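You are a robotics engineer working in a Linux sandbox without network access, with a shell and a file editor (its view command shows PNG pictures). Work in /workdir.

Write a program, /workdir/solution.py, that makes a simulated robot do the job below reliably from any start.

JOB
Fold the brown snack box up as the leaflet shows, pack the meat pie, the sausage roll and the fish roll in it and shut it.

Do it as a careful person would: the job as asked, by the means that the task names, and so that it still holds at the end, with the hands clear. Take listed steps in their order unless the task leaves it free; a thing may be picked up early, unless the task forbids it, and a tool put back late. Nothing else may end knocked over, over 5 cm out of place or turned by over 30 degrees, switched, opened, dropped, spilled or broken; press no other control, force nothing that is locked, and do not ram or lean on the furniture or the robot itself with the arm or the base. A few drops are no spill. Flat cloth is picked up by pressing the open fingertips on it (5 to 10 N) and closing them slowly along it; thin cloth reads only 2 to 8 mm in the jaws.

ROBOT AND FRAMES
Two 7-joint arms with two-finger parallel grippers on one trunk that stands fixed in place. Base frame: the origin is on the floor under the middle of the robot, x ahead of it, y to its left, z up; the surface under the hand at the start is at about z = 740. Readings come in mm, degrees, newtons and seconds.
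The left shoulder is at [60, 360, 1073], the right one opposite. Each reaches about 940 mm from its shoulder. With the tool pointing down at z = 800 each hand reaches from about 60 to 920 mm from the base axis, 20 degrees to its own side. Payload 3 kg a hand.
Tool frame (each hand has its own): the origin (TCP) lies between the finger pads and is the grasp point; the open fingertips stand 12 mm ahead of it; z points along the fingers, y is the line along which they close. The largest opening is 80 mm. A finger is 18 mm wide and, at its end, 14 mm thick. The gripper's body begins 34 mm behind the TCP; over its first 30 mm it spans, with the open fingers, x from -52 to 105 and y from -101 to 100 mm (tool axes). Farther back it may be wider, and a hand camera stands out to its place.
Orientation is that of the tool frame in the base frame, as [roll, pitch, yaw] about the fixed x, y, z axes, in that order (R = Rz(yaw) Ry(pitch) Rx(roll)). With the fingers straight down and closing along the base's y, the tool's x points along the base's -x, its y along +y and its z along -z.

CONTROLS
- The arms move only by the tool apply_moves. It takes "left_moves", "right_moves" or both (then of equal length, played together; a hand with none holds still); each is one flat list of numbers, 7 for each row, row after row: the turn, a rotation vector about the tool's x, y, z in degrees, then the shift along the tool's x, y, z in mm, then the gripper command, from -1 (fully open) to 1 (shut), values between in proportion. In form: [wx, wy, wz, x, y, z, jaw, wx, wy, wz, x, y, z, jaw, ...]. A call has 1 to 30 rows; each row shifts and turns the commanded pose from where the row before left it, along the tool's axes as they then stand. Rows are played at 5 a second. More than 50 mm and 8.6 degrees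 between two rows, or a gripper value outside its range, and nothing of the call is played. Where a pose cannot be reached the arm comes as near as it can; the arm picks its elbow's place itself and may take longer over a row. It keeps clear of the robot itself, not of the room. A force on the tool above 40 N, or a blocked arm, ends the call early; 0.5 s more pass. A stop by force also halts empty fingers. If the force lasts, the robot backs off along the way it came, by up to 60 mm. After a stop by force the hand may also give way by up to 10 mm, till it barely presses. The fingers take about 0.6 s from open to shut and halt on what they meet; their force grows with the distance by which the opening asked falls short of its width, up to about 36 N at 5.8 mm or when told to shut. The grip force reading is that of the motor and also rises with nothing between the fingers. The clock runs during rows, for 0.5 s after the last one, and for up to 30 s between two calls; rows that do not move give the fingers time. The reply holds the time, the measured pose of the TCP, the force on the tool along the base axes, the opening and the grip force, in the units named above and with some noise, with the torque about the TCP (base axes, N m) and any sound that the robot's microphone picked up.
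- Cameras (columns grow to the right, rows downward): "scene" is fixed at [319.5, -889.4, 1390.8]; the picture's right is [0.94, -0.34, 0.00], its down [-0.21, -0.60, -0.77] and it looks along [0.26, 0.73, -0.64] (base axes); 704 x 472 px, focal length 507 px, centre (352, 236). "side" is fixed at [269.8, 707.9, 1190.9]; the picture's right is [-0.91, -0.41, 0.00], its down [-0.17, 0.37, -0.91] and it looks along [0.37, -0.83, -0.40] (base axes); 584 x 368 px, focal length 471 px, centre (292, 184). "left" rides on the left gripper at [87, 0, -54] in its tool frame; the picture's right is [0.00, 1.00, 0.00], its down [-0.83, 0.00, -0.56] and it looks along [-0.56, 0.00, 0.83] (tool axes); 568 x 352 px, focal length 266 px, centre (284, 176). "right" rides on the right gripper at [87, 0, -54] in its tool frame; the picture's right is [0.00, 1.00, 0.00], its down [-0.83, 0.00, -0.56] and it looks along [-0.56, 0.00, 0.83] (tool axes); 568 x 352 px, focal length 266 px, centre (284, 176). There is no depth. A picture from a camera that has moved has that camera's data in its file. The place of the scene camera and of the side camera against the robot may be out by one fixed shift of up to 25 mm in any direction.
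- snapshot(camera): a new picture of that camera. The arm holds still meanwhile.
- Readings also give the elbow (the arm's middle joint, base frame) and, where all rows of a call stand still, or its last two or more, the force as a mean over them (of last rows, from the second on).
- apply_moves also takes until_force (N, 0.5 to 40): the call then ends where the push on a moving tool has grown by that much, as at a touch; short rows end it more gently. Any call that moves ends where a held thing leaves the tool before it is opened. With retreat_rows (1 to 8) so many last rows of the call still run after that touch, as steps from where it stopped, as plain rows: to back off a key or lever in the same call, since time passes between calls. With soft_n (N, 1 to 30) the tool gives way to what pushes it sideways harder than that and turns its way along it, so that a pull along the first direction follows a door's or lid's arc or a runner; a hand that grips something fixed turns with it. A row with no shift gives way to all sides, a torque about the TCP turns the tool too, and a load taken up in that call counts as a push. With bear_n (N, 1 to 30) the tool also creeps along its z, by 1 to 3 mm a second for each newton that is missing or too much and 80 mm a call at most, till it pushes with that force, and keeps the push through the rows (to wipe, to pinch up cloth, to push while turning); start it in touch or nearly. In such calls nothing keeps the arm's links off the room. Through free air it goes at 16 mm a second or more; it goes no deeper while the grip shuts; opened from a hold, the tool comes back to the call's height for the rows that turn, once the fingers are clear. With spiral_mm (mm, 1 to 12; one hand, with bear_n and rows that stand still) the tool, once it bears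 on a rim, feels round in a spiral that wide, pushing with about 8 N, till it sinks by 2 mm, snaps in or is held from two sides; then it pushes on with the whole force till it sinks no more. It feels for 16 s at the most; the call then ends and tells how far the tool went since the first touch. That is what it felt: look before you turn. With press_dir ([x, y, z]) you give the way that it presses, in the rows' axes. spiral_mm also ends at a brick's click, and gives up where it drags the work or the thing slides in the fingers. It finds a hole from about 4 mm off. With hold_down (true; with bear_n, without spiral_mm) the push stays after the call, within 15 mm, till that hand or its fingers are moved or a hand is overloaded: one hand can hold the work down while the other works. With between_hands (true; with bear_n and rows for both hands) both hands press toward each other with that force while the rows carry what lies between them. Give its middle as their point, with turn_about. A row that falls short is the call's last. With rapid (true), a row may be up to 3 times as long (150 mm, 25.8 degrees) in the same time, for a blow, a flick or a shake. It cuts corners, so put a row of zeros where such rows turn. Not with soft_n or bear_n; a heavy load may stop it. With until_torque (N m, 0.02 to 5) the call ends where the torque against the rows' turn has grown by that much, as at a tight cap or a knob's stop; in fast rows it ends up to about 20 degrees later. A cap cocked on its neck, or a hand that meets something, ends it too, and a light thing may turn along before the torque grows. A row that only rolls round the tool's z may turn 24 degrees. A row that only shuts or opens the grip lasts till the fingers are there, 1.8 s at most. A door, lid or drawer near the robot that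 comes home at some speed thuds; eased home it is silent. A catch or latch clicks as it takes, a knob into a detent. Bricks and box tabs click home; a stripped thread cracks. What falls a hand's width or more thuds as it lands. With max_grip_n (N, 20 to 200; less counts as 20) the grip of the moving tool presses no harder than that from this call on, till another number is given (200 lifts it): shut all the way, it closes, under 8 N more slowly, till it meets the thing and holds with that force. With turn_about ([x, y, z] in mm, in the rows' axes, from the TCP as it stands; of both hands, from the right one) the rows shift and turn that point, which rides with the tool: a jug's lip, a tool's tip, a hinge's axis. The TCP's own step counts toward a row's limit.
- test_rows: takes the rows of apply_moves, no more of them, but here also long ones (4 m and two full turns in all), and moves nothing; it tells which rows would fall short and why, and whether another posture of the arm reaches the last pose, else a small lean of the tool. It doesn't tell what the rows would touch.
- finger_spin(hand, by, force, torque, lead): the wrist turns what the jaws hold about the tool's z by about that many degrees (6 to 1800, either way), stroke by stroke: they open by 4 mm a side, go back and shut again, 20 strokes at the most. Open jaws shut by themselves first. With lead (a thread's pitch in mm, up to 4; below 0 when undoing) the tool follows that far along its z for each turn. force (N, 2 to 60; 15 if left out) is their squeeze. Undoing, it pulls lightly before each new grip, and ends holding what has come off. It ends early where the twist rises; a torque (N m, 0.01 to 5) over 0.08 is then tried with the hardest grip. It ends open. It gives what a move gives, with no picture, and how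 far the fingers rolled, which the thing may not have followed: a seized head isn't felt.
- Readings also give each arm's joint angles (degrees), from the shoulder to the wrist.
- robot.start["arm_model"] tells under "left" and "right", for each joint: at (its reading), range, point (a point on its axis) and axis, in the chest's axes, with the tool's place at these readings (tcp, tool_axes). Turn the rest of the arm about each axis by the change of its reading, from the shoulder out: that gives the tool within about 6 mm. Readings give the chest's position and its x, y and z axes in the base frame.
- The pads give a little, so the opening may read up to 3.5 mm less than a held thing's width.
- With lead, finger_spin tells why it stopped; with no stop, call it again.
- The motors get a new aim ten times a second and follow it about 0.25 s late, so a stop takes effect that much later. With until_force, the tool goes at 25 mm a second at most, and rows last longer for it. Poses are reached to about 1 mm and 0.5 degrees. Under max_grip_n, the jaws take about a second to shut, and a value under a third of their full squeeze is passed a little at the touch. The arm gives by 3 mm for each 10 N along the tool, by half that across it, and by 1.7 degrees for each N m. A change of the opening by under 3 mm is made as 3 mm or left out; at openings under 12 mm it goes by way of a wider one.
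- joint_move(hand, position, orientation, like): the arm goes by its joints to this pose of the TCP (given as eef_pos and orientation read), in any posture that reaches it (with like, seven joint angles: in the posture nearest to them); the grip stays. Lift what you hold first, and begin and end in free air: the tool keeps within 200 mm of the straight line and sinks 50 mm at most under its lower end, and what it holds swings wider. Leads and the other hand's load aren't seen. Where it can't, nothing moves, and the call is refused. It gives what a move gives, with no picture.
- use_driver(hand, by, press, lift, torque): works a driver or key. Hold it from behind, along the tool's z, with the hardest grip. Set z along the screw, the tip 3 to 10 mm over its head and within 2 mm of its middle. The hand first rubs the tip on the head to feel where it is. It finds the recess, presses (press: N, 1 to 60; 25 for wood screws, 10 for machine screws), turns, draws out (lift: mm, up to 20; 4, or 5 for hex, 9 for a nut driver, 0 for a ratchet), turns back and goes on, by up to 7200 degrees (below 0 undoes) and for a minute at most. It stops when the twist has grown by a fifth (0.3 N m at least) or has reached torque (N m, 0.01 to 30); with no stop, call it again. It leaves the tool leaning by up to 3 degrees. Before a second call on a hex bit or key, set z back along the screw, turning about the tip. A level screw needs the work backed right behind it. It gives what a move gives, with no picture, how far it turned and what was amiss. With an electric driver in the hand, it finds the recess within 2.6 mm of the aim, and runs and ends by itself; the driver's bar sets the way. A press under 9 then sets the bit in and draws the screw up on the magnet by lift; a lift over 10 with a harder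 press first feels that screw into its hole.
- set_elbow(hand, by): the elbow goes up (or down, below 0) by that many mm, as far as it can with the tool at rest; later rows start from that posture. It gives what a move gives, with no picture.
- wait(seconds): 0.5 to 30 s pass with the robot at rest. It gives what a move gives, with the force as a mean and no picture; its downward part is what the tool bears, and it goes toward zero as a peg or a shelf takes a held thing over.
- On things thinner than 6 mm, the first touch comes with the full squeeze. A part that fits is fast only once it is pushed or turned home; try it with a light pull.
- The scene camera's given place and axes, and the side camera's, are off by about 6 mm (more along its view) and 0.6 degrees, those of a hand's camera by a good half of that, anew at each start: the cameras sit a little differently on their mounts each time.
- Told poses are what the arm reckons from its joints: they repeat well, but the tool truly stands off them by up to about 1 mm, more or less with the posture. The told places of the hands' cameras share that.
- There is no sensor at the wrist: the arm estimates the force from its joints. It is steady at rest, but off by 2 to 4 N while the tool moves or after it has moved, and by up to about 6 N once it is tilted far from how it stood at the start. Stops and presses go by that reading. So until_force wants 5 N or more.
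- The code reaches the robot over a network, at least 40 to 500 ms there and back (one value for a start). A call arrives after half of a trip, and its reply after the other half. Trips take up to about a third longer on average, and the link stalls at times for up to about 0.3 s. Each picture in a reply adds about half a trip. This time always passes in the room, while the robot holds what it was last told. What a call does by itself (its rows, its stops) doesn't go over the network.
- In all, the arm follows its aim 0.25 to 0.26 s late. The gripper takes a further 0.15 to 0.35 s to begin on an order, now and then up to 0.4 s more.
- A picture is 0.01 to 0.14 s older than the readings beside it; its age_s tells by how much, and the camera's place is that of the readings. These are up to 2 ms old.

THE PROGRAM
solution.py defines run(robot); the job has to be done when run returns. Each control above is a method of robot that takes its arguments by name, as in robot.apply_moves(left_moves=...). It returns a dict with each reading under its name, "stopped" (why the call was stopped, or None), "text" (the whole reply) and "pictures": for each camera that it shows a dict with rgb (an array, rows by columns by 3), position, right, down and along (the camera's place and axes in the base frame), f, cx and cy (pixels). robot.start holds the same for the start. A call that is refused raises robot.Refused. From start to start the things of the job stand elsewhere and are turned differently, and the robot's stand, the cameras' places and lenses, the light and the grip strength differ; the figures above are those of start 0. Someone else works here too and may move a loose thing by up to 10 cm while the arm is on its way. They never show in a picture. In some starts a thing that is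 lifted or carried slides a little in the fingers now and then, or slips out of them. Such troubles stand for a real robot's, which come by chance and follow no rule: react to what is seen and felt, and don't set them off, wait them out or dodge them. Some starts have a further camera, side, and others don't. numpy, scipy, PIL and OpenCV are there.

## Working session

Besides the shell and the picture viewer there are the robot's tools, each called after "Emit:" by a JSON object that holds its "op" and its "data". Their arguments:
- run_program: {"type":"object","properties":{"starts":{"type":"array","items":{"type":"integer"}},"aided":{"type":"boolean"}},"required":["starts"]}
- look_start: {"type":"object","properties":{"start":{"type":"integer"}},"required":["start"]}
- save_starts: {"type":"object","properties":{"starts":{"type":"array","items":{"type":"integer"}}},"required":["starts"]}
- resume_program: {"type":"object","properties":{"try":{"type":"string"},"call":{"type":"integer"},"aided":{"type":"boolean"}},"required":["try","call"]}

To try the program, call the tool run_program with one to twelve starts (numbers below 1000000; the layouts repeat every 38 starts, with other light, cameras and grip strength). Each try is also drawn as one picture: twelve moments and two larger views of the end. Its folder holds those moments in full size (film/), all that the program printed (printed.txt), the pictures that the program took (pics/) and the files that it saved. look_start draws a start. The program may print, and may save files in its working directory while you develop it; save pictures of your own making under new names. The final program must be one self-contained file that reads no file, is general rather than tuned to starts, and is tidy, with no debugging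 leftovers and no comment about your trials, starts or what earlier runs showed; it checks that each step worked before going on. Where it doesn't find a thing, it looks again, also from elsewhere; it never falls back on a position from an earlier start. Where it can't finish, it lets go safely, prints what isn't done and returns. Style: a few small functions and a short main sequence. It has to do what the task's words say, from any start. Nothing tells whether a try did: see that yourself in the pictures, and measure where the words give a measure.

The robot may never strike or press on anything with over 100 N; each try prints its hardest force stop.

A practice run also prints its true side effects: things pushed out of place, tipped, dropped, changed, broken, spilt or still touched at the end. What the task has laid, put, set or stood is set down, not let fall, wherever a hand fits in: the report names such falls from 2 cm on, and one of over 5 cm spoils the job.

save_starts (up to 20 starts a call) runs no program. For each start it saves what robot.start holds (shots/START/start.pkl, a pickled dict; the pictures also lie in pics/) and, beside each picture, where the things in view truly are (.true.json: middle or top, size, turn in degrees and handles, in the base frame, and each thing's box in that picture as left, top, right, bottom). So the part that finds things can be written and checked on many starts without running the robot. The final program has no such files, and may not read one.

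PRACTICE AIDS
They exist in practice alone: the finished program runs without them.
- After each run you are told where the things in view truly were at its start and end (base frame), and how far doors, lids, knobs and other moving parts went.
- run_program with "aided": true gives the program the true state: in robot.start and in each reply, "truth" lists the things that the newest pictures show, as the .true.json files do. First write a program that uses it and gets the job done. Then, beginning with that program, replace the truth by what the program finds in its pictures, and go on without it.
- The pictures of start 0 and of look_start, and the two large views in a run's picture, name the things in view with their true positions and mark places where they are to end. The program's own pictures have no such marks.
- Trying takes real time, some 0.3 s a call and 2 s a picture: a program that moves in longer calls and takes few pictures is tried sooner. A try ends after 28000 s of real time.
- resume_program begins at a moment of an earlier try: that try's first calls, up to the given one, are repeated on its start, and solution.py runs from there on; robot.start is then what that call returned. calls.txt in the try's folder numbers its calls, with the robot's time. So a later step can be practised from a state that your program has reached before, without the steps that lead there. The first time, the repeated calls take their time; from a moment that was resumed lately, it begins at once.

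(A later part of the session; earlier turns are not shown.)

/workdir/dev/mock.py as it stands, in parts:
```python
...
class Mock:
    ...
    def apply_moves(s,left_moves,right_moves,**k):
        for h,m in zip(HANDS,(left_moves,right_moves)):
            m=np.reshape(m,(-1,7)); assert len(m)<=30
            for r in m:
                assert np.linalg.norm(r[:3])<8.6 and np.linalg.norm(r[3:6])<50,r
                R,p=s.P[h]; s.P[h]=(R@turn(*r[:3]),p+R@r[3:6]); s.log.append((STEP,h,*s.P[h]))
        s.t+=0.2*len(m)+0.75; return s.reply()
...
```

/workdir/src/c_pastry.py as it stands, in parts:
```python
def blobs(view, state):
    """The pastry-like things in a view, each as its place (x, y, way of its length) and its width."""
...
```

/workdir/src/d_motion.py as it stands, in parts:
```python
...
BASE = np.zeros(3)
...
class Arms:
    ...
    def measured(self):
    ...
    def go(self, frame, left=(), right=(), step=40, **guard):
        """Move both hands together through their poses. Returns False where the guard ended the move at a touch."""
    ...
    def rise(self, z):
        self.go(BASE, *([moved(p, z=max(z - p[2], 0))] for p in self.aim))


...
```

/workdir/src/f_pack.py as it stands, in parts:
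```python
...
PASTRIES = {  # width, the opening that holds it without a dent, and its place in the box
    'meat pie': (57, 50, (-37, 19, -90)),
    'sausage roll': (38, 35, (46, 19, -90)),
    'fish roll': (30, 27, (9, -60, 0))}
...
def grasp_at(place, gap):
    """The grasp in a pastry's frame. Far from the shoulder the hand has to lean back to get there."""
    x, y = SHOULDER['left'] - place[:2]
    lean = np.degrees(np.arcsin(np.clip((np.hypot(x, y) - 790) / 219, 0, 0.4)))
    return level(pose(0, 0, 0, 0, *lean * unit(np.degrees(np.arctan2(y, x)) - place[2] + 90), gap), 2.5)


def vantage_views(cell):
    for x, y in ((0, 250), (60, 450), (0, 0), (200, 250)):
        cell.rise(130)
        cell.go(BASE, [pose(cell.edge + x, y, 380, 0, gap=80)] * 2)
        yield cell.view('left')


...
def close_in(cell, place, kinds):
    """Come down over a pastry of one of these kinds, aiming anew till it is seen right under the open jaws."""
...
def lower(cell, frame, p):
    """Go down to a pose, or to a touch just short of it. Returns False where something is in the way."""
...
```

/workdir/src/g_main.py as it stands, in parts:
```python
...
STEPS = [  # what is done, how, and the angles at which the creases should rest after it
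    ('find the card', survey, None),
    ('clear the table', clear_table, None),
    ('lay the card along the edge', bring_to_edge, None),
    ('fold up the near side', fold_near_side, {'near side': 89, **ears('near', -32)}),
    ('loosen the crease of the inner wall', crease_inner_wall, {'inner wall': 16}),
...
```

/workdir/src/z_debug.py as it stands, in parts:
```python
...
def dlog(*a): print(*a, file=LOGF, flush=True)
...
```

Emit:
{"op": "run_program", "data": {"starts": [36,3], "aided": true}}

```text
start 36: the program ran to its end; ended at 167 s after 117 calls; force stops 3, the hardest at 40 N; side effects: none; picture: runs/097_start36/film.png
truly, at the start (base frame, mm): brown snack box middle [660.0, -168.0, 741.0], turned 163.0 degrees; meat pie middle [511.0, 125.0, 753.0], turned 138.0 degrees; brown snack box inside top [660.0, -170.0, 743.0], turned 163.0 degrees; sausage roll middle [654.0, 133.0, 753.0], turned 121.0 degrees; fish roll middle [752.0, 389.0, 752.0], turned 4.0 degrees; brown snack box back wall middle [625.0, -286.0, 741.0], turned to -0.0 degrees (shut 90.0, open 0.0); brown snack box right back ear middle [512.0, -252.0, 741.0], turned to 0.0 degrees (shut 90.0, open 0.0); brown snack box right side middle [547.0, -134.0, 741.0], turned to 0.0 degrees (shut 90.0, open 0.0); brown snack box left back ear middle [738.0, -319.0, 741.0], turned to 0.0 degrees (shut 90.0, open 0.0); brown snack box lid middle [591.0, -399.0, 741.0], turned to 0.0 degrees (shut 90.0, open 0.0); brown snack box left side middle [773.0, -202.0, 741.0], turned to 0.0 degrees (shut 90.0, open 0.0); brown snack box right lid wing middle [486.0, -372.0, 741.0], turned to 0.0 degrees (shut 90.0, open 0.0); brown snack box left lid wing middle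 [693.0, -433.0, 741.0], turned to 0.0 degrees (shut 90.0, open 0.0); brown snack box front wall middle [695.0, -50.0, 741.0], turned to -0.0 degrees (shut 90.0, open 0.0); brown snack box right front ear middle [582.0, -17.0, 741.0], turned to -0.0 degrees (shut 90.0, open 0.0); brown snack box wall top middle [704.0, -21.0, 741.0], turned to -0.0 degrees (shut 90.0, open 0.0)
truly, at the end (base frame, mm): brown snack box middle [660.0, -168.0, 741.0], turned 163.0 degrees; meat pie middle [507.0, 128.0, 753.0], turned 139.0 degrees; brown snack box inside top [660.0, -170.0, 743.0], turned 163.0 degrees; sausage roll middle [654.0, 133.0, 753.0], turned 121.0 degrees; fish roll middle [752.0, 389.0, 752.0], turned 4.0 degrees; brown snack box right front ear middle [582.0, -17.0, 741.0], turned to -0.0 degrees (shut 90.0, open 0.0); brown snack box wall top middle [704.0, -21.0, 741.0], turned to -0.0 degrees (shut 90.0, open 0.0); brown snack box front wall middle [695.0, -50.0, 741.0], turned to -0.0 degrees (shut 90.0, open 0.0); brown snack box inner wall middle [712.0, 7.0, 741.0], turned to -0.0 degrees (shut 90.0, open 0.0); brown snack box lid middle [591.0, -399.0, 741.0], turned to 0.0 degrees (shut 90.0, open 0.0); brown snack box lid flap middle [558.0, -508.0, 741.0], turned to 0.0 degrees (shut 90.0, open 0.0); brown snack box right side middle [547.0, -134.0, 741.0], turned to 0.0 degrees (shut 90.0, open 0.0); brown snack box left lid wing middle [693.0, -433.0, 741.0], turned to 0.0 degrees (shut 90.0, open 0.0); brown snack box right lid wing middle [486.0, -372.0, 741.0], turned to 0.0 degrees (shut 90.0, open 0.0); brown snack box back wall middle [625.0, -286.0, 741.0], turned to -0.0 degrees (shut 90.0, open 0.0); brown snack box left front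 ear middle [808.0, -84.0, 741.0], turned to -0.0 degrees (shut 90.0, open 0.0)
truly, parts that move: brown snack box back wall turns from 90 (shut) to 0 (open) degrees: -0 at the start, -0 to -0 on the way, -0 at the end; brown snack box right back ear turns from 90 (shut) to 0 (open) degrees: 0 at the start, 0 to 0 on the way, 0 at the end; brown snack box right side turns from 90 (shut) to 0 (open) degrees: 0 at the start, 0 to 0 on the way, 0 at the end; brown snack box left back ear turns from 90 (shut) to 0 (open) degrees: 0 at the start, 0 to 0 on the way, 0 at the end; brown snack box lid turns from 90 (shut) to 0 (open) degrees: 0 at the start, 0 to 0 on the way, 0 at the end; brown snack box left side turns from 90 (shut) to 0 (open) degrees: 0 at the start, 0 to 0 on the way, 0 at the end; brown snack box right lid wing turns from 90 (shut) to 0 (open) degrees: 0 at the start, 0 to 0 on the way, 0 at the end; brown snack box left lid wing turns from 90 (shut) to 0 (open) degrees: 0 at the start, 0 to 0 on the way, 0 at the end
Could not clear the table: stopped in row 1 (left hand): the force on the tool passed its limit at 40 N (the readings are from after the stop); the commanded pose is now the measured one.
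Could not clear the table: stopped in row 1 (left hand): the force on the tool passed its limit at 40 N (the readings are from after the stop); the commanded pose is now the measured one.
Could not clear the table: stopped in row 1 (left hand): the force on the tool passed its limit at 40 N (the readings are from after the stop); the commanded pose is now the measured one.
Not done: clear the table, lay the card along the edge, fold up the near side, loosen the crease of the inner wall, fold up the far side, turn in the front ears, turn in the back ears, fold the inner wall, raise the front wall, roll the inner wall over, tuck in the back ears, raise the back wall, fold the near wing, fold the far wing, fold the flap, pack the meat pie, pack the sausage roll, pack the fish roll, shut the lid.

start 3: the program ran to its end; ended at 315 s after 217 calls; force stops 1, the hardest at 40 N; side effects: none; picture: runs/097_start3/film.png
truly, at the start (base frame, mm): brown snack box middle [597.0, -207.0, 741.0], turned 172.0 degrees; meat pie middle [464.0, 80.0, 753.0], turned 116.0 degrees; brown snack box inside top [597.0, -209.0, 743.0], turned 172.0 degrees; sausage roll middle [567.0, 79.0, 753.0], turned 98.0 degrees; fish roll middle [693.0, 67.0, 752.0], turned -8.0 degrees; brown snack box inner wall middle [622.0, -26.0, 741.0], turned to -0.0 degrees (shut 90.0, open 0.0); brown snack box wall top middle [618.0, -56.0, 741.0], turned to -0.0 degrees (shut 90.0, open 0.0); brown snack box right front ear middle [497.0, -70.0, 741.0], turned to -0.0 degrees (shut 90.0, open 0.0); brown snack box back wall middle [580.0, -329.0, 741.0], turned to -0.0 degrees (shut 90.0, open 0.0); brown snack box front wall middle [614.0, -85.0, 741.0], turned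 to -0.0 degrees (shut 90.0, open 0.0); brown snack box right back ear middle [463.0, -312.0, 741.0], turned to 0.0 degrees (shut 90.0, open 0.0); brown snack box right side middle [480.0, -191.0, 741.0], turned to 0.0 degrees (shut 90.0, open 0.0); brown snack box left back ear middle [697.0, -345.0, 741.0], turned to 0.0 degrees (shut 90.0, open 0.0); brown snack box left side middle [714.0, -223.0, 741.0], turned to 0.0 degrees (shut 90.0, open 0.0); brown snack box lid middle [564.0, -446.0, 741.0], turned to 0.0 degrees (shut 90.0, open 0.0); brown snack box right lid wing middle [457.0, -435.0, 741.0], turned to 0.0 degrees (shut 90.0, open 0.0)
truly, at the end (base frame, mm): brown snack box middle [597.0, -207.0, 741.0], turned 172.0 degrees; meat pie middle [460.0, 75.0, 753.0], turned 115.0 degrees; brown snack box inside top [597.0, -209.0, 743.0], turned 172.0 degrees; sausage roll middle [563.0, 90.0, 753.0], turned 99.0 degrees; fish roll middle [672.0, 69.0, 752.0], turned -9.0 degrees; brown snack box inner wall middle [622.0, -26.0, 741.0], turned to -0.0 degrees (shut 90.0, open 0.0); brown snack box wall top middle [618.0, -56.0, 741.0], turned to -0.0 degrees (shut 90.0, open 0.0); brown snack box front wall middle [614.0, -85.0, 741.0], turned to -0.0 degrees (shut 90.0, open 0.0); brown snack box left front ear middle [731.0, -102.0, 741.0], turned to -0.0 degrees (shut 90.0, open 0.0); brown snack box lid middle [564.0, -446.0, 741.0], turned to 0.0 degrees (shut 90.0, open 0.0); brown snack box lid flap middle [549.0, -559.0, 741.0], turned to 0.0 degrees (shut 90.0, open 0.0); brown snack box right front ear middle [497.0, -70.0, 741.0], turned to -0.0 degrees (shut 90.0, open 0.0); brown snack box left lid wing middle [671.0, -464.0, 741.0],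 turned to 0.0 degrees (shut 90.0, open 0.0); brown snack box right lid wing middle [457.0, -435.0, 741.0], turned to 0.0 degrees (shut 90.0, open 0.0); brown snack box back wall middle [580.0, -329.0, 741.0], turned to -0.0 degrees (shut 90.0, open 0.0); brown snack box left back ear middle [697.0, -345.0, 741.0], turned to 0.0 degrees (shut 90.0, open 0.0)
truly, parts that move: brown snack box inner wall turns from 90 (shut) to 0 (open) degrees: -0 at the start, -0 to -0 on the way, -0 at the end; brown snack box wall top turns from 90 (shut) to 0 (open) degrees: -0 at the start, -0 to -0 on the way, -0 at the end; brown snack box right front ear turns from 90 (shut) to 0 (open) degrees: -0 at the start, -0 to -0 on the way, -0 at the end; brown snack box back wall turns from 90 (shut) to 0 (open) degrees: -0 at the start, -0 to -0 on the way, -0 at the end; brown snack box front wall turns from 90 (shut) to 0 (open) degrees: -0 at the start, -0 to -0 on the way, -0 at the end; brown snack box right back ear turns from 90 (shut) to 0 (open) degrees: 0 at the start, 0 to 0 on the way, 0 at the end; brown snack box right side turns from 90 (shut) to 0 (open) degrees: 0 at the start, 0 to 0 on the way, 0 at the end; brown snack box left back ear turns from 90 (shut) to 0 (open) degrees: 0 at the start, 0 to 0 on the way, 0 at the end
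Could not clear the table: stopped in row 1 (left hand): the force on the tool passed its limit at 40 N (the readings are from after the stop); the commanded pose is now the measured one.
```

```bash
cd /workdir; for d in runs/097*; do cat $d/log.txt | tail -n +4 | grep -v sight | sed -E 's/ *\[.*,([0-9]+) e [^F]*F [^ ]* ([^ ]*) q.*\| R.*held.*/  !\1 \2/'; done
```

```text
[24] clear the table
    [44.5] L -172,267,2,-56,0,0,56 e 1,0,8 F 0,1,3 56.1/0 q 21,11,-18,-16 | R 8,-246,220,98,0,0,80 e 0,0,0 F 1,1,2 79.9/0 q -32,22,-1,-100 | stopped in row 1 (left hand): the force on the tool passed its limit at 40 N (the readings are from after the stop); the commanded pose is now the measured one
  FAILED stopped in row 1 (left hand): the force on the tool passed its limit at 40 N (the readings are from after the stop); the commanded pose is now the measured one
  [49] look [ 595.6 -208.7   -7.9] err [-1.3 -1.4 -0.1] n=364 q3 25 19
meat pie 56 56.1/0.1 56.1/0.1 z=13 | 57.1/0.1 57.1/0.1 z=13
meat pie 55 55.1/0.5 55.1/0.0 z=13 | 54.8/0.5 54.8/0.3 z=23
  !54 53.5/0
meat pie 54 54.5/0.7 54.1/0.4 z=26 | 53.5/0.8 53.5/0.5 z=30
  !53 53.1/1
meat pie 53 53.1/1.1 53.1/1.3 z=29 | 53.5/0.7 53.5/0.5 z=29
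  !52 45.9/10
  !52 51.5/2
meat pie 52 52.5/1.3 52.5/0.9 z=29 | 51.5/1.4 51.5/2.3 z=28
sausage roll 38 38.0/1.0 38.0/1.1 z=19 | 38.0/0.3 38.0/0.3 z=13
sausage roll 37.5 37.3/1.0 37.3/1.2 z=25 | 38.0/1.1 38.0/0.8 z=18
sausage roll 37 37.3/1.2 38.0/2.9 z=20 | 35.3/0.8 35.3/1.4 z=29
sausage roll 36.5 36.6/0.6 37.0/1.4 z=25 | 35.0/1.5 35.3/2.0 z=29
sausage roll 36 35.6/0.3 36.0/1.4 z=20 | 36.0/0.3 36.6/2.3 z=20
fish roll 30 30.0/0.1 30.0/0.0 z=12 | 30.0/0.0 30.0/0.1 z=12
fish roll 29.5 29.7/1.6 29.7/1.9 z=28 | 29.7/1.1 29.7/1.7 z=28
fish roll 29 29.0/0.7 29.0/1.4 z=28 | 29.4/0.1 29.4/0.1 z=12
fish roll 28.5 28.4/0.0 28.4/0.1 z=12 | 28.4/0.0 28.4/0.0 z=12
fish roll 28 28.4/0.0 28.4/0.0 z=12 | 28.4/0.0 28.4/0.1 z=12
[28] clear the table
    [58.1] L -228,241,2,-26,0,0,56 e -1,1,7 F -1,0,1 56.4/0 q 14,11,-16,-5 | R -14,-264,220,107,0,0,80 e 0,0,0 F 2,0,-1 80.0/0 q -14,7,0,-97 | stopped in row 1 (left hand): the force on the tool passed its limit at 40 N (the readings are from after the stop); the commanded pose is now the measured one
  FAILED stopped in row 1 (left hand): the force on the tool passed its limit at 40 N (the readings are from after the stop); the commanded pose is now the measured one
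  [65] look [ 659.6 -169.6  -16.7] err [-0.3 -1.5 -0.1] n=384 q3 27 28
    [84.7] L -228,241,2,-27,0,0,56 e 0,1,8 F -2,0,3 56.1/0 q 9,15,-23,0 | R 20,-280,250,90,0,0,80 e 1,0,0 F 2,0,-2 80.0/0 q -37,29,-3,-80 | stopped in row 1 (left hand): the force on the tool passed its limit at 40 N (the readings are from after the stop); the commanded pose is now the measured one
  FAILED stopped in row 1 (left hand): the force on the tool passed its limit at 40 N (the readings are from after the stop); the commanded pose is now the measured one
  [90] look [ 659.7 -169.9  -16.8] err [-0.2 -1.9 -0.1] n=384 q3 34 28
meat pie 56 57.0/0.0 57.0/0.0 z=13 | 57.0/0.0 57.0/0.1 z=13
meat pie 55 53.6/1.2 53.6/1.3 z=28 | 54.7/0.8 54.7/0.1 z=24
  !54 53.1/1
  !54 53.4/2
meat pie 54 52.9/1.2 52.9/0.6 z=31 | 53.4/0.9 53.4/1.2 z=29
  !53 51.3/3
    [160.0] L -221,237,2,-25,0,0,53 e 1,-1,9 F -1,-1,-1 52.9/0 q 4,20,-29,6 | R 20,-280,250,90,0,0,80 e 0,0,0 F 1,-1,-1 80.0/0 q -36,28,-3,-80 | stopped in row 1 (left hand): the force on the tool passed its limit at 40 N (the readings are from after the stop); the commanded pose is now the measured one
  FAILED stopped in row 1 (left hand): the force on the tool passed its limit at 40 N (the readings are from after the stop); the commanded pose is now the measured one
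  [166] look [ 659.5 -170.   -16.7] err [-0.4 -1.9 -0.1] n=381 q3 26 27
```

```bash
cd /workdir; cat > dev/x4.py <<'E'
def exp(cell):
    for view in vantage_views(cell):
        seen = blobs(view, cell.box)
        if len(seen) >= 3: break
    R = cell.robot
    def grip(qs, wig=0, polls=1, **kw):
        t0 = R.wait(seconds=0.5)['clock']
        r = R.apply_moves(left_moves=[v for k, x in enumerate(qs) for v in (0, 0, 0, wig*(-1)**k, 0, 0, 1-x/40)], **kw)
        s = f"{r['clock']-t0:.1f}s {r['left_opening']}/{r['left_finger_force']}{'!' if r['stopped'] else ''}"
        for _ in range(polls):
            r = R.wait(seconds=0.5); s += f" {r['left_opening']}/{r['left_finger_force']}"
        return s
    pastry = min(seen, key=lambda p: p[0][0])
    kind, place = close_in(cell, pastry[0], PASTRIES)
    g = grasp_at(place, 75); lower(cell, place, g)
    for name, w, qs, wig, kw in (('direct', 75, (51,), 0, {}), ('from80', 80, (51,), 0, {}), ('from62', 62, (51,), 0, {}), ('wiggle', 75, (51,)*8, 0.3, {}),
                                 ('ramp3', 63, (60, 57, 54, 51, 51, 51, 51, 51), 0.3, {}), ('ramp1', 63, (*range(62, 50, -1), 51, 51, 51, 51), 0.3, {}),
                                 ('max20', 75, (51,), 0, dict(max_grip_n=20)), ('max20w', 75, (51,)*8, 0.3, dict(max_grip_n=20))):
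        out = []
        for _ in range(5):
            grip((w,), polls=0); out.append(grip(qs, wig, **kw)); grip((75,), polls=0)
        dlog(name, ' | '.join(out))
    cell.aim = cell.measured(); cell.aim[0, 6] = 75; cell.rise(130)
    raise SystemExit
STEPS[1] = ('clear the table', exp, None)
E
python mk.py extra=dev/x4.py
```

```text
1235 lines
```

Emit:
{"op": "run_program", "data": {"starts": [36], "aided": true}}

```text
start 36: the program ran to its end; ended at 378 s after 313 calls; force stops 0; side effects: none; picture: runs/098_start36/film.png
truly, at the start (base frame, mm): brown snack box middle [660.0, -168.0, 741.0], turned 163.0 degrees; meat pie middle [511.0, 125.0, 753.0], turned 138.0 degrees; brown snack box inside top [660.0, -170.0, 743.0], turned 163.0 degrees; sausage roll middle [654.0, 133.0, 753.0], turned 121.0 degrees; fish roll middle [752.0, 389.0, 752.0], turned 4.0 degrees; brown snack box back wall middle [625.0, -286.0, 741.0], turned to -0.0 degrees (shut 90.0, open 0.0); brown snack box right back ear middle [512.0, -252.0, 741.0], turned to 0.0 degrees (shut 90.0, open 0.0); brown snack box right side middle [547.0, -134.0, 741.0], turned to 0.0 degrees (shut 90.0, open 0.0); brown snack box left back ear middle [738.0, -319.0, 741.0], turned to 0.0 degrees (shut 90.0, open 0.0); brown snack box lid middle [591.0, -399.0, 741.0], turned to 0.0 degrees (shut 90.0, open 0.0); brown snack box left side middle [773.0, -202.0, 741.0], turned to 0.0 degrees (shut 90.0, open 0.0); brown snack box right lid wing middle [486.0, -372.0, 741.0], turned to 0.0 degrees (shut 90.0, open 0.0); brown snack box left lid wing middle [693.0, -433.0, 741.0], turned to 0.0 degrees (shut 90.0, open 0.0); brown snack box front wall middle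 [695.0, -50.0, 741.0], turned to -0.0 degrees (shut 90.0, open 0.0); brown snack box right front ear middle [582.0, -17.0, 741.0], turned to -0.0 degrees (shut 90.0, open 0.0); brown snack box wall top middle [704.0, -21.0, 741.0], turned to -0.0 degrees (shut 90.0, open 0.0)
truly, at the end (base frame, mm): brown snack box middle [660.0, -168.0, 741.0], turned 163.0 degrees; meat pie middle [512.0, 130.0, 753.0], turned 137.0 degrees; brown snack box inside top [660.0, -170.0, 743.0], turned 163.0 degrees; sausage roll middle [654.0, 133.0, 753.0], turned 121.0 degrees; fish roll middle [752.0, 389.0, 752.0], turned 4.0 degrees; brown snack box right front ear middle [582.0, -17.0, 741.0], turned to -0.0 degrees (shut 90.0, open 0.0); brown snack box lid middle [591.0, -399.0, 741.0], turned to 0.0 degrees (shut 90.0, open 0.0); brown snack box lid flap middle [558.0, -508.0, 741.0], turned to 0.0 degrees (shut 90.0, open 0.0); brown snack box right lid wing middle [486.0, -372.0, 741.0], turned to 0.0 degrees (shut 90.0, open 0.0); brown snack box left lid wing middle [693.0, -433.0, 741.0], turned to 0.0 degrees (shut 90.0, open 0.0); brown snack box back wall middle [625.0, -286.0, 741.0], turned to -0.0 degrees (shut 90.0, open 0.0); brown snack box inner wall middle [712.0, 7.0, 741.0], turned to -0.0 degrees (shut 90.0, open 0.0); brown snack box wall top middle [704.0, -21.0, 741.0], turned to -0.0 degrees (shut 90.0, open 0.0); brown snack box right back ear middle [512.0, -252.0, 741.0], turned to 0.0 degrees (shut 90.0, open 0.0); brown snack box front wall middle [695.0, -50.0, 741.0], turned to -0.0 degrees (shut 90.0, open 0.0); brown snack box right side middle [547.0, -134.0, 741.0], turned to 0.0 degrees (shut 90.0, open 0.0)
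truly, parts that move: brown snack box back wall turns from 90 (shut) to 0 (open) degrees: -0 at the start, -0 to -0 on the way, -0 at the end; brown snack box right back ear turns from 90 (shut) to 0 (open) degrees: 0 at the start, 0 to 0 on the way, 0 at the end; brown snack box right side turns from 90 (shut) to 0 (open) degrees: 0 at the start, 0 to 0 on the way, 0 at the end; brown snack box left back ear turns from 90 (shut) to 0 (open) degrees: 0 at the start, 0 to 0 on the way, 0 at the end; brown snack box lid turns from 90 (shut) to 0 (open) degrees: 0 at the start, 0 to 0 on the way, 0 at the end; brown snack box left side turns from 90 (shut) to 0 (open) degrees: 0 at the start, 0 to 0 on the way, 0 at the end; brown snack box right lid wing turns from 90 (shut) to 0 (open) degrees: 0 at the start, 0 to 0 on the way, 0 at the end; brown snack box left lid wing turns from 90 (shut) to 0 (open) degrees: 0 at the start, 0 to 0 on the way, 0 at the end
```

```bash
cd /workdir; for d in runs/098*; do cat $d/log.txt | tail -n +4 | grep -v sight; done; for d in runs/09[1-3]*; do echo -n "$(basename $d):$(head -1 $d/calls.txt | cut -d' ' -f2) "; done
```

```text
[28] clear the table
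direct 1.4s 45.1/11.2! 50.6/0.0 | 1.2s 44.6/9.5! 51.1/3.1 | 1.1s 44.9/10.1! 51.5/2.1 | 1.2s 45.1/9.4! 51.3/1.7 | 1.2s 49.5/2.3! 49.2/2.9
from80 1.1s 44.9/9.7! 60.7/0.2 | 1.2s 44.9/9.8! 51.1/7.1 | 1.4s 44.9/9.9! 51.3/4.1 | 1.2s 44.9/10.2! 51.3/1.7 | 1.2s 44.9/9.3! 50.8/0.8
from62 1.1s 44.9/9.8! 50.6/5.2 | 1.3s 44.6/9.0! 50.8/2.4 | 1.3s 44.9/9.8! 51.3/7.7 | 1.2s 49.5/2.8! 49.2/2.5 | 1.2s 44.9/9.3! 50.8/0.5
wiggle 1.2s 44.6/9.5! 51.5/2.3 | 1.2s 44.6/8.6! 50.6/2.2 | 1.1s 44.6/9.4! 50.6/2.7 | 1.1s 44.6/9.4! 51.5/4.9 | 1.3s 44.9/9.3! 51.3/2.0
ramp3 1.4s 49.0/3.3! 51.8/6.6 | 3.2s 45.3/11.1 51.5/1.6 | 3.3s 47.4/15.6! 51.3/1.7 | 1.7s 48.5/3.6! 52.0/1.2 | 1.7s 48.5/3.5! 51.5/7.9
ramp1 5.0s 50.6/0.1 51.3/1.3 | 3.0s 50.1/1.8! 50.1/2.1 | 2.9s 50.1/1.0! 50.6/1.9 | 9.2s 51.3/1.1 51.3/1.2 | 3.3s 50.6/1.7! 50.6/2.2
max20 1.6s 44.6/10.3! 50.8/0.3 | 1.7s 44.4/9.7! 50.6/1.9 | 1.8s 44.4/9.0! 51.3/1.2 | 1.6s 44.6/9.2! 50.8/1.3 | 1.5s 44.9/9.4! 50.4/1.2
max20w 1.6s 44.9/9.7! 50.6/2.6 | 1.6s 49.2/2.9! 52.2/7.8 | 1.5s 49.2/2.6! 51.5/5.4 | 1.6s 44.4/8.9! 50.6/0.7 | 1.7s 44.6/10.1! 50.6/0.4
091_start27:0.8 091_start28:1.4 091_start31:1.4 091_start34:1.4 091_start35:1.4 091_start6:1.4 092_start1:0.8 092_start2:0.9 092_start23:1.3 092_start31:1.4 092_start32:1.5 092_start34:1.4 093_start23:1.3 093_start3:0.8 093_start32:1.4 093_start36:1.3 093_start4:1.5 093_start7:0.9 
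```

```bash
cd /workdir; cat > dev/x4.py <<'E'
def exp(cell):
    for view in vantage_views(cell):
        seen = blobs(view, cell.box)
        if len(seen) >= 3: break
    R = cell.robot
    def grip(q):
        t0 = R.wait(seconds=0.5)['clock']
        r = R.apply_moves(left_moves=[0, 0, 0, 0, 0, 0, 1-q/40])
        s = f"{r['clock']-t0:.1f}s {r['left_opening']}/{r['left_finger_force']}{'!' if r['stopped'] else ''}"
        r = R.wait(seconds=0.5); s += f" {r['left_opening']}/{r['left_finger_force']}"
        return s, r['left_finger_force']
    for pastry in sorted(seen, key=lambda p: p[0][0])[1:]:
        kind, place = close_in(cell, pastry[0], PASTRIES)
        w = PASTRIES[kind][0]; g = grasp_at(place, w+18); lower(cell, place, g); out = []
        for _ in range(6):
            s, f = grip({38: 33.5, 30: 26}[w]); grip(w+18); out.append(s)
        dlog(kind, ' | '.join(out))
        cell.aim = cell.measured(); cell.aim[0, 6] = w+18; cell.rise(130)
    raise SystemExit
STEPS[1] = ('clear the table', exp, None)
E
python mk.py extra=dev/x4.py
```

```text
1230 lines
```

Emit:
{"op": "run_program", "data": {"starts": [36], "aided": true}}

```text
start 36: the program ran to its end; ended at 140 s after 112 calls; force stops 0; side effects: sn sausage broken; sn fish broken; picture: runs/099_start36/film.png
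truly, at the start (base frame, mm): brown snack box middle [660.0, -168.0, 741.0], turned 163.0 degrees; meat pie middle [511.0, 125.0, 753.0], turned 138.0 degrees; brown snack box inside top [660.0, -170.0, 743.0], turned 163.0 degrees; sausage roll middle [654.0, 133.0, 753.0], turned 121.0 degrees; fish roll middle [752.0, 389.0, 752.0], turned 4.0 degrees; brown snack box back wall middle [625.0, -286.0, 741.0], turned to -0.0 degrees (shut 90.0, open 0.0); brown snack box right back ear middle [512.0, -252.0, 741.0], turned to 0.0 degrees (shut 90.0, open 0.0); brown snack box right side middle [547.0, -134.0, 741.0], turned to 0.0 degrees (shut 90.0, open 0.0); brown snack box left back ear middle [738.0, -319.0, 741.0], turned to 0.0 degrees (shut 90.0, open 0.0); brown snack box lid middle [591.0, -399.0, 741.0], turned to 0.0 degrees (shut 90.0, open 0.0); brown snack box left side middle [773.0, -202.0, 741.0], turned to 0.0 degrees (shut 90.0, open 0.0); brown snack box right lid wing middle [486.0, -372.0, 741.0], turned to 0.0 degrees (shut 90.0, open 0.0); brown snack box left lid wing middle [693.0, -433.0, 741.0], turned to 0.0 degrees (shut 90.0, open 0.0); brown snack box front wall middle [695.0, -50.0, 741.0], turned to -0.0 degrees (shut 90.0, open 0.0); brown snack box right front ear middle [582.0, -17.0, 741.0], turned to -0.0 degrees (shut 90.0, open 0.0); brown snack box wall top middle [704.0, -21.0, 741.0], turned to -0.0 degrees (shut 90.0, open 0.0)
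truly, at the end (base frame, mm): brown snack box middle [660.0, -168.0, 741.0], turned 163.0 degrees; meat pie middle [511.0, 125.0, 753.0], turned 138.0 degrees; brown snack box inside top [660.0, -170.0, 743.0], turned 163.0 degrees; sausage roll middle [655.0, 134.0, 753.0], turned 121.0 degrees; fish roll middle [752.0, 388.0, 752.0], turned 3.0 degrees; brown snack box lid middle [591.0, -399.0, 741.0], turned to 0.0 degrees (shut 90.0, open 0.0); brown snack box lid flap middle [558.0, -508.0, 741.0], turned to 0.0 degrees (shut 90.0, open 0.0); brown snack box right lid wing middle [486.0, -372.0, 741.0], turned to 0.0 degrees (shut 90.0, open 0.0); brown snack box left lid wing middle [693.0, -433.0, 741.0], turned to 0.0 degrees (shut 90.0, open 0.0); brown snack box back wall middle [625.0, -286.0, 741.0], turned to -0.0 degrees (shut 90.0, open 0.0); brown snack box right back ear middle [512.0, -252.0, 741.0], turned to 0.0 degrees (shut 90.0, open 0.0); brown snack box left back ear middle [738.0, -319.0, 741.0], turned to 0.0 degrees (shut 90.0, open 0.0); brown snack box right side middle [547.0, -134.0, 741.0], turned to 0.0 degrees (shut 90.0, open 0.0); brown snack box left side middle [773.0, -202.0, 741.0], turned to 0.0 degrees (shut 90.0, open 0.0); brown snack box inner wall middle [712.0, 7.0, 741.0], turned to -0.0 degrees (shut 90.0, open 0.0); brown snack box wall top middle [704.0, -21.0, 741.0], turned to -0.0 degrees (shut 90.0, open 0.0)
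truly, parts that move: brown snack box back wall turns from 90 (shut) to 0 (open) degrees: -0 at the start, -0 to -0 on the way, -0 at the end; brown snack box right back ear turns from 90 (shut) to 0 (open) degrees: 0 at the start, 0 to 0 on the way, 0 at the end; brown snack box right side turns from 90 (shut) to 0 (open) degrees: 0 at the start, 0 to 0 on the way, 0 at the end; brown snack box left back ear turns from 90 (shut) to 0 (open) degrees: 0 at the start, 0 to 0 on the way, 0 at the end; brown snack box lid turns from 90 (shut) to 0 (open) degrees: 0 at the start, 0 to 0 on the way, 0 at the end; brown snack box left side turns from 90 (shut) to 0 (open) degrees: 0 at the start, 0 to 0 on the way, 0 at the end; brown snack box right lid wing turns from 90 (shut) to 0 (open) degrees: 0 at the start, 0 to 0 on the way, 0 at the end; brown snack box left lid wing turns from 90 (shut) to 0 (open) degrees: 0 at the start, 0 to 0 on the way, 0 at the end
```

```bash
cd /workdir; for d in runs/099*; do cat $d/log.txt | tail -n +4 | grep -v sight; done
```

```text
[28] clear the table
sausage roll 1.2s 32.4/1.3! 33.1/2.9 | 1.2s 32.0/5.1 31.7/4.7 | 1.1s 31.5/5.7! 33.6/5.0 | 1.4s 31.7/1.2 34.7/0.1 | 1.9s 33.1/0.1 33.4/1.2 | 1.2s 33.6/0.7 33.6/0.7
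fish roll 1.2s 26.5/3.1 26.5/2.4 | 1.3s 21.2/12.0! 26.0/0.5 | 5.6s 26.5/0.7 26.5/0.2 | 1.0s 26.5/0.2 26.5/0.5 | 1.0s 26.5/0.0 26.5/0.1 | 1.2s 26.5/0.1 26.5/0.0
```

```bash
cd /workdir; cat > dev/x4.py <<'E'
def exp(cell):
    for view in vantage_views(cell):
        seen = blobs(view, cell.box)
        if len(seen) >= 3: break
    R = cell.robot
    def grip(q, w):
        t0 = R.apply_moves(left_moves=[0, 0, 0, 0, 0, 0, 1-w/40])['clock']
        r = R.apply_moves(left_moves=[0, 0, 0, 0, 0, 0, 1-q/40])
        s = f"{r['clock']-t0:.1f}:{r['left_opening']-q:+.1f}/{r['left_finger_force']:.1f}{'!' if r['stopped'] else ''}"
        if r['stopped']: R.wait(seconds=1)
        return s
    for pastry in seen:
        kind, place = close_in(cell, pastry[0], ['meat pie'])
        if kind: break
    g = grasp_at(place, 75); lower(cell, place, g)
    dlog('air', *(grip(q, 80) for q in (62, 61, 60, 62)))
    for q in (50, 55, 54, 53, 52, 51, 50, 49):
        dlog(q, *(grip(q, w) for w in (75, 75, 79, 71, 67, 63)))
    cell.aim = cell.measured(); cell.aim[0, 6] = 75; cell.go(BASE, [cell.aim[0]]); cell.rise(130)
    r = R.apply_moves(left_moves=[0, 0, 0, 0, 0, 0, 1]); dlog('shut', r['left_finger_force'])
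    for n in (1, 1, 1, 2, 2):
        R.apply_moves(left_moves=[0, 0, 0, 0, 0, 0, -1]); r = R.apply_moves(left_moves=[0, 0, 0, 1, 0, 0, 0.6]*n); dlog('free', n, r['left_opening'], r['left_finger_force'])
    raise SystemExit
STEPS[1] = ('clear the table', exp, None)
E
python mk.py extra=dev/x4.py
```

```text
1234 lines
```

Emit:
{"op": "run_program", "data": {"starts": [3,27,36]}}

```text
start 3: the program ran to its end; ended at 188 s after 153 calls; force stops 0; side effects: none; picture: runs/100_start3/film.png
truly, at the start (base frame, mm): brown snack box middle [597.0, -207.0, 741.0], turned 172.0 degrees; meat pie middle [464.0, 80.0, 753.0], turned 116.0 degrees; brown snack box inside top [597.0, -209.0, 743.0], turned 172.0 degrees; sausage roll middle [567.0, 79.0, 753.0], turned 98.0 degrees; fish roll middle [693.0, 67.0, 752.0], turned -8.0 degrees; brown snack box inner wall middle [622.0, -26.0, 741.0], turned to -0.0 degrees (shut 90.0, open 0.0); brown snack box wall top middle [618.0, -56.0, 741.0], turned to -0.0 degrees (shut 90.0, open 0.0); brown snack box right front ear middle [497.0, -70.0, 741.0], turned to -0.0 degrees (shut 90.0, open 0.0); brown snack box back wall middle [580.0, -329.0, 741.0], turned to -0.0 degrees (shut 90.0, open 0.0); brown snack box front wall middle [614.0, -85.0, 741.0], turned to -0.0 degrees (shut 90.0, open 0.0); brown snack box right back ear middle [463.0, -312.0, 741.0], turned to 0.0 degrees (shut 90.0, open 0.0); brown snack box right side middle [480.0, -191.0, 741.0], turned to 0.0 degrees (shut 90.0, open 0.0); brown snack box left back ear middle [697.0, -345.0, 741.0], turned to 0.0 degrees (shut 90.0, open 0.0); brown snack box left side middle [714.0, -223.0, 741.0], turned to 0.0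 degrees (shut 90.0, open 0.0); brown snack box lid middle [564.0, -446.0, 741.0], turned to 0.0 degrees (shut 90.0, open 0.0); brown snack box right lid wing middle [457.0, -435.0, 741.0], turned to 0.0 degrees (shut 90.0, open 0.0)
truly, at the end (base frame, mm): brown snack box middle [597.0, -207.0, 741.0], turned 172.0 degrees; meat pie middle [461.0, 80.0, 753.0], turned 116.0 degrees; brown snack box inside top [597.0, -209.0, 743.0], turned 172.0 degrees; sausage roll middle [567.0, 79.0, 753.0], turned 98.0 degrees; fish roll middle [693.0, 67.0, 752.0], turned -8.0 degrees; brown snack box right front ear middle [497.0, -70.0, 741.0], turned to -0.0 degrees (shut 90.0, open 0.0); brown snack box lid middle [564.0, -446.0, 741.0], turned to 0.0 degrees (shut 90.0, open 0.0); brown snack box inner wall middle [622.0, -26.0, 741.0], turned to -0.0 degrees (shut 90.0, open 0.0); brown snack box left lid wing middle [671.0, -464.0, 741.0], turned to 0.0 degrees (shut 90.0, open 0.0); brown snack box lid flap middle [549.0, -559.0, 741.0], turned to 0.0 degrees (shut 90.0, open 0.0); brown snack box wall top middle [618.0, -56.0, 741.0], turned to -0.0 degrees (shut 90.0, open 0.0); brown snack box right lid wing middle [457.0, -435.0, 741.0], turned to 0.0 degrees (shut 90.0, open 0.0); brown snack box back wall middle [580.0, -329.0, 741.0], turned to -0.0 degrees (shut 90.0, open 0.0); brown snack box front wall middle [614.0, -85.0, 741.0], turned to -0.0 degrees (shut 90.0, open 0.0); brown snack box left back ear middle [697.0, -345.0, 741.0], turned to 0.0 degrees (shut 90.0, open 0.0); brown snack box right back ear middle [463.0, -312.0, 741.0], turned to 0.0 degrees (shut 90.0, open 0.0)
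truly, parts that move: brown snack box inner wall turns from 90 (shut) to 0 (open) degrees: -0 at the start, -0 to -0 on the way, -0 at the end; brown snack box wall top turns from 90 (shut) to 0 (open) degrees: -0 at the start, -0 to -0 on the way, -0 at the end; brown snack box right front ear turns from 90 (shut) to 0 (open) degrees: -0 at the start, -0 to -0 on the way, -0 at the end; brown snack box back wall turns from 90 (shut) to 0 (open) degrees: -0 at the start, -0 to -0 on the way, -0 at the end; brown snack box front wall turns from 90 (shut) to 0 (open) degrees: -0 at the start, -0 to -0 on the way, -0 at the end; brown snack box right back ear turns from 90 (shut) to 0 (open) degrees: 0 at the start, 0 to 0 on the way, 0 at the end; brown snack box right side turns from 90 (shut) to 0 (open) degrees: 0 at the start, 0 to 0 on the way, 0 at the end; brown snack box left back ear turns from 90 (shut) to 0 (open) degrees: 0 at the start, 0 to 0 on the way, 0 at the end

start 27: the program ran to its end; ended at 217 s after 165 calls; force stops 0; side effects: none; picture: runs/100_start27/film.png
truly, at the start (base frame, mm): brown snack box middle [569.0, -95.0, 741.0], turned -150.0 degrees; meat pie middle [422.0, 224.0, 753.0], turned 30.0 degrees; brown snack box inside top [570.0, -96.0, 743.0], turned -150.0 degrees; sausage roll middle [735.0, 234.0, 753.0], turned 107.0 degrees; fish roll middle [578.0, 320.0, 752.0], turned 176.0 degrees; brown snack box left back ear middle [732.0, -143.0, 741.0], turned to 0.0 degrees (shut 90.0, open 0.0); brown snack box left side middle [672.0, -36.0, 741.0], turned to 0.0 degrees (shut 90.0, open 0.0); brown snack box back wall middle [630.0, -202.0, 741.0], turned to -0.0 degrees (shut 90.0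, open 0.0); brown snack box left lid wing middle [784.0, -254.0, 741.0], turned to 0.0 degrees (shut 90.0, open 0.0); brown snack box lid middle [688.0, -304.0, 741.0], turned to 0.0 degrees (shut 90.0, open 0.0); leaflet middle [941.0, -103.0, 873.0], turned -83.0 degrees; brown snack box left front ear middle [611.0, 70.0, 741.0], turned to -0.0 degrees (shut 90.0, open 0.0); brown snack box right back ear middle [527.0, -260.0, 741.0], turned to 0.0 degrees (shut 90.0, open 0.0); brown snack box right side middle [466.0, -153.0, 741.0], turned to 0.0 degrees (shut 90.0, open 0.0); brown snack box front wall middle [508.0, 13.0, 741.0], turned to -0.0 degrees (shut 90.0, open 0.0); brown snack box wall top middle [493.0, 38.0, 741.0], turned to -0.0 degrees (shut 90.0, open 0.0)
truly, at the end (base frame, mm): brown snack box middle [569.0, -95.0, 741.0], turned -150.0 degrees; meat pie middle [422.0, 222.0, 753.0], turned 30.0 degrees; brown snack box inside top [570.0, -96.0, 743.0], turned -150.0 degrees; sausage roll middle [735.0, 234.0, 753.0], turned 107.0 degrees; fish roll middle [578.0, 320.0, 752.0], turned 176.0 degrees; brown snack box inner wall middle [479.0, 64.0, 741.0], turned to -0.0 degrees (shut 90.0, open 0.0); brown snack box right lid wing middle [596.0, -361.0, 741.0], turned to 0.0 degrees (shut 90.0, open 0.0); brown snack box wall top middle [493.0, 38.0, 741.0], turned to -0.0 degrees (shut 90.0, open 0.0); brown snack box right back ear middle [527.0, -260.0, 741.0], turned to 0.0 degrees (shut 90.0, open 0.0); brown snack box lid middle [688.0, -304.0, 741.0], turned to 0.0 degrees (shut 90.0, open 0.0); brown snack box front wall middle [508.0, 13.0, 741.0], turned to -0.0 degrees (shut 90.0, open 0.0); brown snack box back wall middle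 [630.0, -202.0, 741.0], turned to -0.0 degrees (shut 90.0, open 0.0); brown snack box left front ear middle [611.0, 70.0, 741.0], turned to -0.0 degrees (shut 90.0, open 0.0); brown snack box lid flap middle [744.0, -403.0, 741.0], turned to 0.0 degrees (shut 90.0, open 0.0); brown snack box right front ear middle [406.0, -46.0, 741.0], turned to -0.0 degrees (shut 90.0, open 0.0); brown snack box right side middle [466.0, -153.0, 741.0], turned to 0.0 degrees (shut 90.0, open 0.0)
truly, parts that move: brown snack box left back ear turns from 90 (shut) to 0 (open) degrees: 0 at the start, 0 to 0 on the way, 0 at the end; brown snack box left side turns from 90 (shut) to 0 (open) degrees: 0 at the start, 0 to 0 on the way, 0 at the end; brown snack box back wall turns from 90 (shut) to 0 (open) degrees: -0 at the start, -0 to -0 on the way, -0 at the end; brown snack box left lid wing turns from 90 (shut) to 0 (open) degrees: 0 at the start, 0 to 0 on the way, 0 at the end; brown snack box lid turns from 90 (shut) to 0 (open) degrees: 0 at the start, 0 to 0 on the way, 0 at the end; brown snack box left front ear turns from 90 (shut) to 0 (open) degrees: -0 at the start, -0 to -0 on the way, -0 at the end; brown snack box right back ear turns from 90 (shut) to 0 (open) degrees: 0 at the start, 0 to 0 on the way, 0 at the end; brown snack box right side turns from 90 (shut) to 0 (open) degrees: 0 at the start, 0 to 0 on the way, 0 at the end

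start 36: the program ran to its end; ended at 233 s after 179 calls; force stops 0; side effects: none; picture: runs/100_start36/film.png
truly, at the start (base frame, mm): brown snack box middle [660.0, -168.0, 741.0], turned 163.0 degrees; meat pie middle [511.0, 125.0, 753.0], turned 138.0 degrees; brown snack box inside top [660.0, -170.0, 743.0], turned 163.0 degrees; sausage roll middle [654.0, 133.0, 753.0], turned 121.0 degrees; fish roll middle [752.0, 389.0, 752.0], turned 4.0 degrees; brown snack box back wall middle [625.0, -286.0, 741.0], turned to -0.0 degrees (shut 90.0, open 0.0); brown snack box right back ear middle [512.0, -252.0, 741.0], turned to 0.0 degrees (shut 90.0, open 0.0); brown snack box right side middle [547.0, -134.0, 741.0], turned to 0.0 degrees (shut 90.0, open 0.0); brown snack box left back ear middle [738.0, -319.0, 741.0], turned to 0.0 degrees (shut 90.0, open 0.0); brown snack box lid middle [591.0, -399.0, 741.0], turned to 0.0 degrees (shut 90.0, open 0.0); brown snack box left side middle [773.0, -202.0, 741.0], turned to 0.0 degrees (shut 90.0, open 0.0); brown snack box right lid wing middle [486.0, -372.0, 741.0], turned to 0.0 degrees (shut 90.0, open 0.0); brown snack box left lid wing middle [693.0, -433.0, 741.0], turned to 0.0 degrees (shut 90.0, open 0.0); brown snack box front wall middle [695.0, -50.0, 741.0], turned to -0.0 degrees (shut 90.0, open 0.0); brown snack box right front ear middle [582.0, -17.0, 741.0], turned to -0.0 degrees (shut 90.0, open 0.0); brown snack box wall top middle [704.0, -21.0, 741.0], turned to -0.0 degrees (shut 90.0, open 0.0)
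truly, at the end (base frame, mm): brown snack box middle [660.0, -168.0, 741.0], turned 163.0 degrees; meat pie middle [512.0, 130.0, 753.0], turned 137.0 degrees; brown snack box inside top [660.0, -170.0, 743.0], turned 163.0 degrees; sausage roll middle [654.0, 133.0, 753.0], turned 121.0 degrees; fish roll middle [752.0, 389.0, 752.0], turned 4.0 degrees; brown snack box right front ear middle [582.0, -17.0, 741.0], turned to -0.0 degrees (shut 90.0, open 0.0); brown snack box lid middle [591.0, -399.0, 741.0], turned to 0.0 degrees (shut 90.0, open 0.0); brown snack box lid flap middle [558.0, -508.0, 741.0], turned to 0.0 degrees (shut 90.0, open 0.0); brown snack box right lid wing middle [486.0, -372.0, 741.0], turned to 0.0 degrees (shut 90.0, open 0.0); brown snack box left lid wing middle [693.0, -433.0, 741.0], turned to 0.0 degrees (shut 90.0, open 0.0); brown snack box back wall middle [625.0, -286.0, 741.0], turned to -0.0 degrees (shut 90.0, open 0.0); brown snack box inner wall middle [712.0, 7.0, 741.0], turned to -0.0 degrees (shut 90.0, open 0.0); brown snack box wall top middle [704.0, -21.0, 741.0], turned to -0.0 degrees (shut 90.0, open 0.0); brown snack box right back ear middle [512.0, -252.0, 741.0], turned to 0.0 degrees (shut 90.0, open 0.0); brown snack box front wall middle [695.0, -50.0, 741.0], turned to -0.0 degrees (shut 90.0, open 0.0); brown snack box left back ear middle [738.0, -319.0, 741.0], turned to 0.0 degrees (shut 90.0, open 0.0)
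truly, parts that move: brown snack box back wall turns from 90 (shut) to 0 (open) degrees: -0 at the start, -0 to -0 on the way, -0 at the end; brown snack box right back ear turns from 90 (shut) to 0 (open) degrees: 0 at the start, 0 to 0 on the way, 0 at the end; brown snack box right side turns from 90 (shut) to 0 (open) degrees: 0 at the start, 0 to 0 on the way, 0 at the end; brown snack box left back ear turns from 90 (shut) to 0 (open) degrees: 0 at the start, 0 to 0 on the way, 0 at the end; brown snack box lid turns from 90 (shut) to 0 (open) degrees: 0 at the start, 0 to 0 on the way, 0 at the end; brown snack box left side turns from 90 (shut) to 0 (open) degrees: 0 at the start, 0 to 0 on the way, 0 at the end; brown snack box right lid wing turns from 90 (shut) to 0 (open) degrees: 0 at the start, 0 to 0 on the way, 0 at the end; brown snack box left lid wing turns from 90 (shut) to 0 (open) degrees: 0 at the start, 0 to 0 on the way, 0 at the end
```

```bash
cd /workdir; for d in runs/100*; do echo $d; cat $d/log.txt | tail -n +5 | grep -v sight | tr '\n' ';' | sed 's/;\([0-9]\)/\n\1/g'; echo; done
```

```text
runs/100_start27
air 1.2:+0.0/0.1 1.2:+0.0/0.1 1.2:+0.0/0.1 1.0:+0.0/0.1
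50 1.1:+0.6/2.6 1.1:+0.2/2.5 1.7:-0.1/1.0! 1.4:-0.9/1.7! 1.2:+0.4/1.0 1.3:-1.0/2.3!
55 1.1:+0.0/0.0 0.9:+0.0/0.1 1.2:+0.0/0.1 1.0:+0.0/0.1 0.9:+0.0/0.1 0.9:+0.0/0.1
54 1.1:+0.0/0.4 1.2:+0.0/0.1 1.2:+0.1/0.7 5.6:+0.2/0.0 5.6:+0.2/0.1 1.0:+0.2/0.0
53 1.3:-1.8/1.0 2.4:+1.0/0.1 1.6:+0.0/0.2 1.2:+0.0/0.2 1.8:+0.0/0.1 1.1:-1.8/1.0
52 1.0:-1.4/2.3 0.9:-1.2/1.6 1.2:-0.3/0.1! 1.2:-0.2/1.2! 1.2:+0.0/0.3 1.1:+0.2/0.7
51 1.3:-1.6/2.0! 1.2:-1.2/2.1! 1.5:+0.0/1.0! 1.1:+0.4/1.0 1.4:-1.6/1.7! 1.3:-0.2/1.3!
50 1.1:+0.2/1.3 1.1:+0.4/1.5 1.4:-0.6/1.4! 1.3:-0.1/0.9! 1.2:+0.2/1.2 1.3:-1.5/1.7!
49 1.6:+0.0/1.5! 1.2:+0.3/2.0 1.5:-1.1/2.2! 1.2:+0.3/1.8 1.3:-1.2/2.7! 1.1:+0.2/1.6;shut 29.8;free 1 16.0 0.0;free 1 15.8 0.1;free 1 16.1 0.0;free 2 15.6 0.1;free 2 15.7 0.0;
runs/100_start3
air 1.2:+0.0/0.0 1.2:+0.1/0.1 1.2:+0.1/0.0 1.2:+0.0/0.1
50 1.1:+0.8/2.4 1.3:+0.8/2.8 1.1:+0.8/2.4 1.1:+0.8/3.1 1.2:+0.5/2.4 1.2:+0.5/2.8
55 2.0:-0.2/0.4 1.2:+0.1/0.4 1.2:+0.4/0.6 1.1:-0.9/2.8 0.9:+0.1/0.5 1.1:+0.1/0.6
54 1.6:-6.8/7.0! 1.2:+0.5/1.0 1.4:-0.9/1.7! 0.9:+0.5/0.8 1.4:-0.9/1.1! 1.1:+0.5/1.1
53 1.3:-6.5/8.8! 1.2:+0.5/1.4 1.2:-0.2/1.8 1.0:+0.1/1.6 1.0:+0.1/5.9 1.4:+0.1/1.0
52 1.7:-0.2/7.9! 1.1:+0.5/1.6 1.4:+0.1/0.9 1.0:+0.8/1.5 1.2:+0.1/1.1 1.1:+0.8/1.4
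51 1.2:+0.5/1.5 1.2:+0.2/3.8 1.2:+0.8/2.3 1.0:+0.5/2.0 1.2:+0.2/3.8 1.1:+0.5/1.4
50 2.0:-0.2/2.2! 1.2:+0.8/2.1 1.2:+0.5/2.8 1.2:+0.5/1.9 1.0:+0.5/3.6 1.0:+1.2/2.0
49 1.4:+0.8/2.5 1.3:+0.8/3.2 1.1:+1.2/2.9 1.1:+0.8/2.4 1.2:+1.2/3.1 1.0:+1.2/3.3;shut 21.5;free 1 15.8 0.2;free 1 16.5 0.0;free 1 15.8 0.0;free 2 15.8 0.0;free 2 15.5 0.2;
runs/100_start36
air 1.3:+0.1/0.0 1.1:+0.0/0.1 1.2:+0.0/0.0 1.2:+0.1/0.0
50 1.4:-5.6/11.2! 1.3:-1.7/0.0! 1.4:-6.1/10.3! 1.1:-1.7/1.8! 1.2:-6.1/10.1! 1.0:-2.4/4.4!
55 1.2:+0.0/0.3 1.0:+0.0/0.2 1.2:+0.0/0.8 1.2:+0.0/0.1 1.0:+0.0/0.1 1.2:+0.0/0.1
54 2.0:-0.4/0.1 1.2:-0.2/0.4 1.9:+0.5/0.1 1.4:-1.8/1.6 1.0:-5.7/10.7 1.0:-6.2/8.4
53 1.2:-0.8/1.0 1.2:-1.0/2.4 1.2:-0.1/1.4 1.2:-0.8/1.1! 1.9:+0.4/0.8 1.0:-0.1/1.2
52 1.2:-1.6/1.6! 1.3:-6.7/8.5! 1.6:+0.0/1.2! 1.3:-6.7/7.9! 1.0:+0.2/1.5 1.4:-0.7/1.4!
51 1.3:-1.5/3.2! 1.3:-6.1/9.0! 1.3:-6.1/10.0! 1.1:-6.6/8.6! 1.2:-6.6/8.3! 1.5:-6.4/8.9!
50 1.4:-1.7/2.7! 1.2:-1.5/3.0! 1.4:-6.1/10.5! 1.3:-6.1/10.1! 1.2:-6.1/10.4! 1.2:-6.1/9.8!
49 1.2:-3.9/16.1! 1.3:-0.9/3.1! 1.3:-0.9/2.9! 1.3:-5.8/10.5! 1.2:-6.0/10.4! 1.1:-6.0/10.4!;shut 20.3;free 1 16.3 0.1;free 1 16.3 0.1;free 1 16.3 0.1;free 2 15.9 0.1;free 2 15.6 0.0;
```

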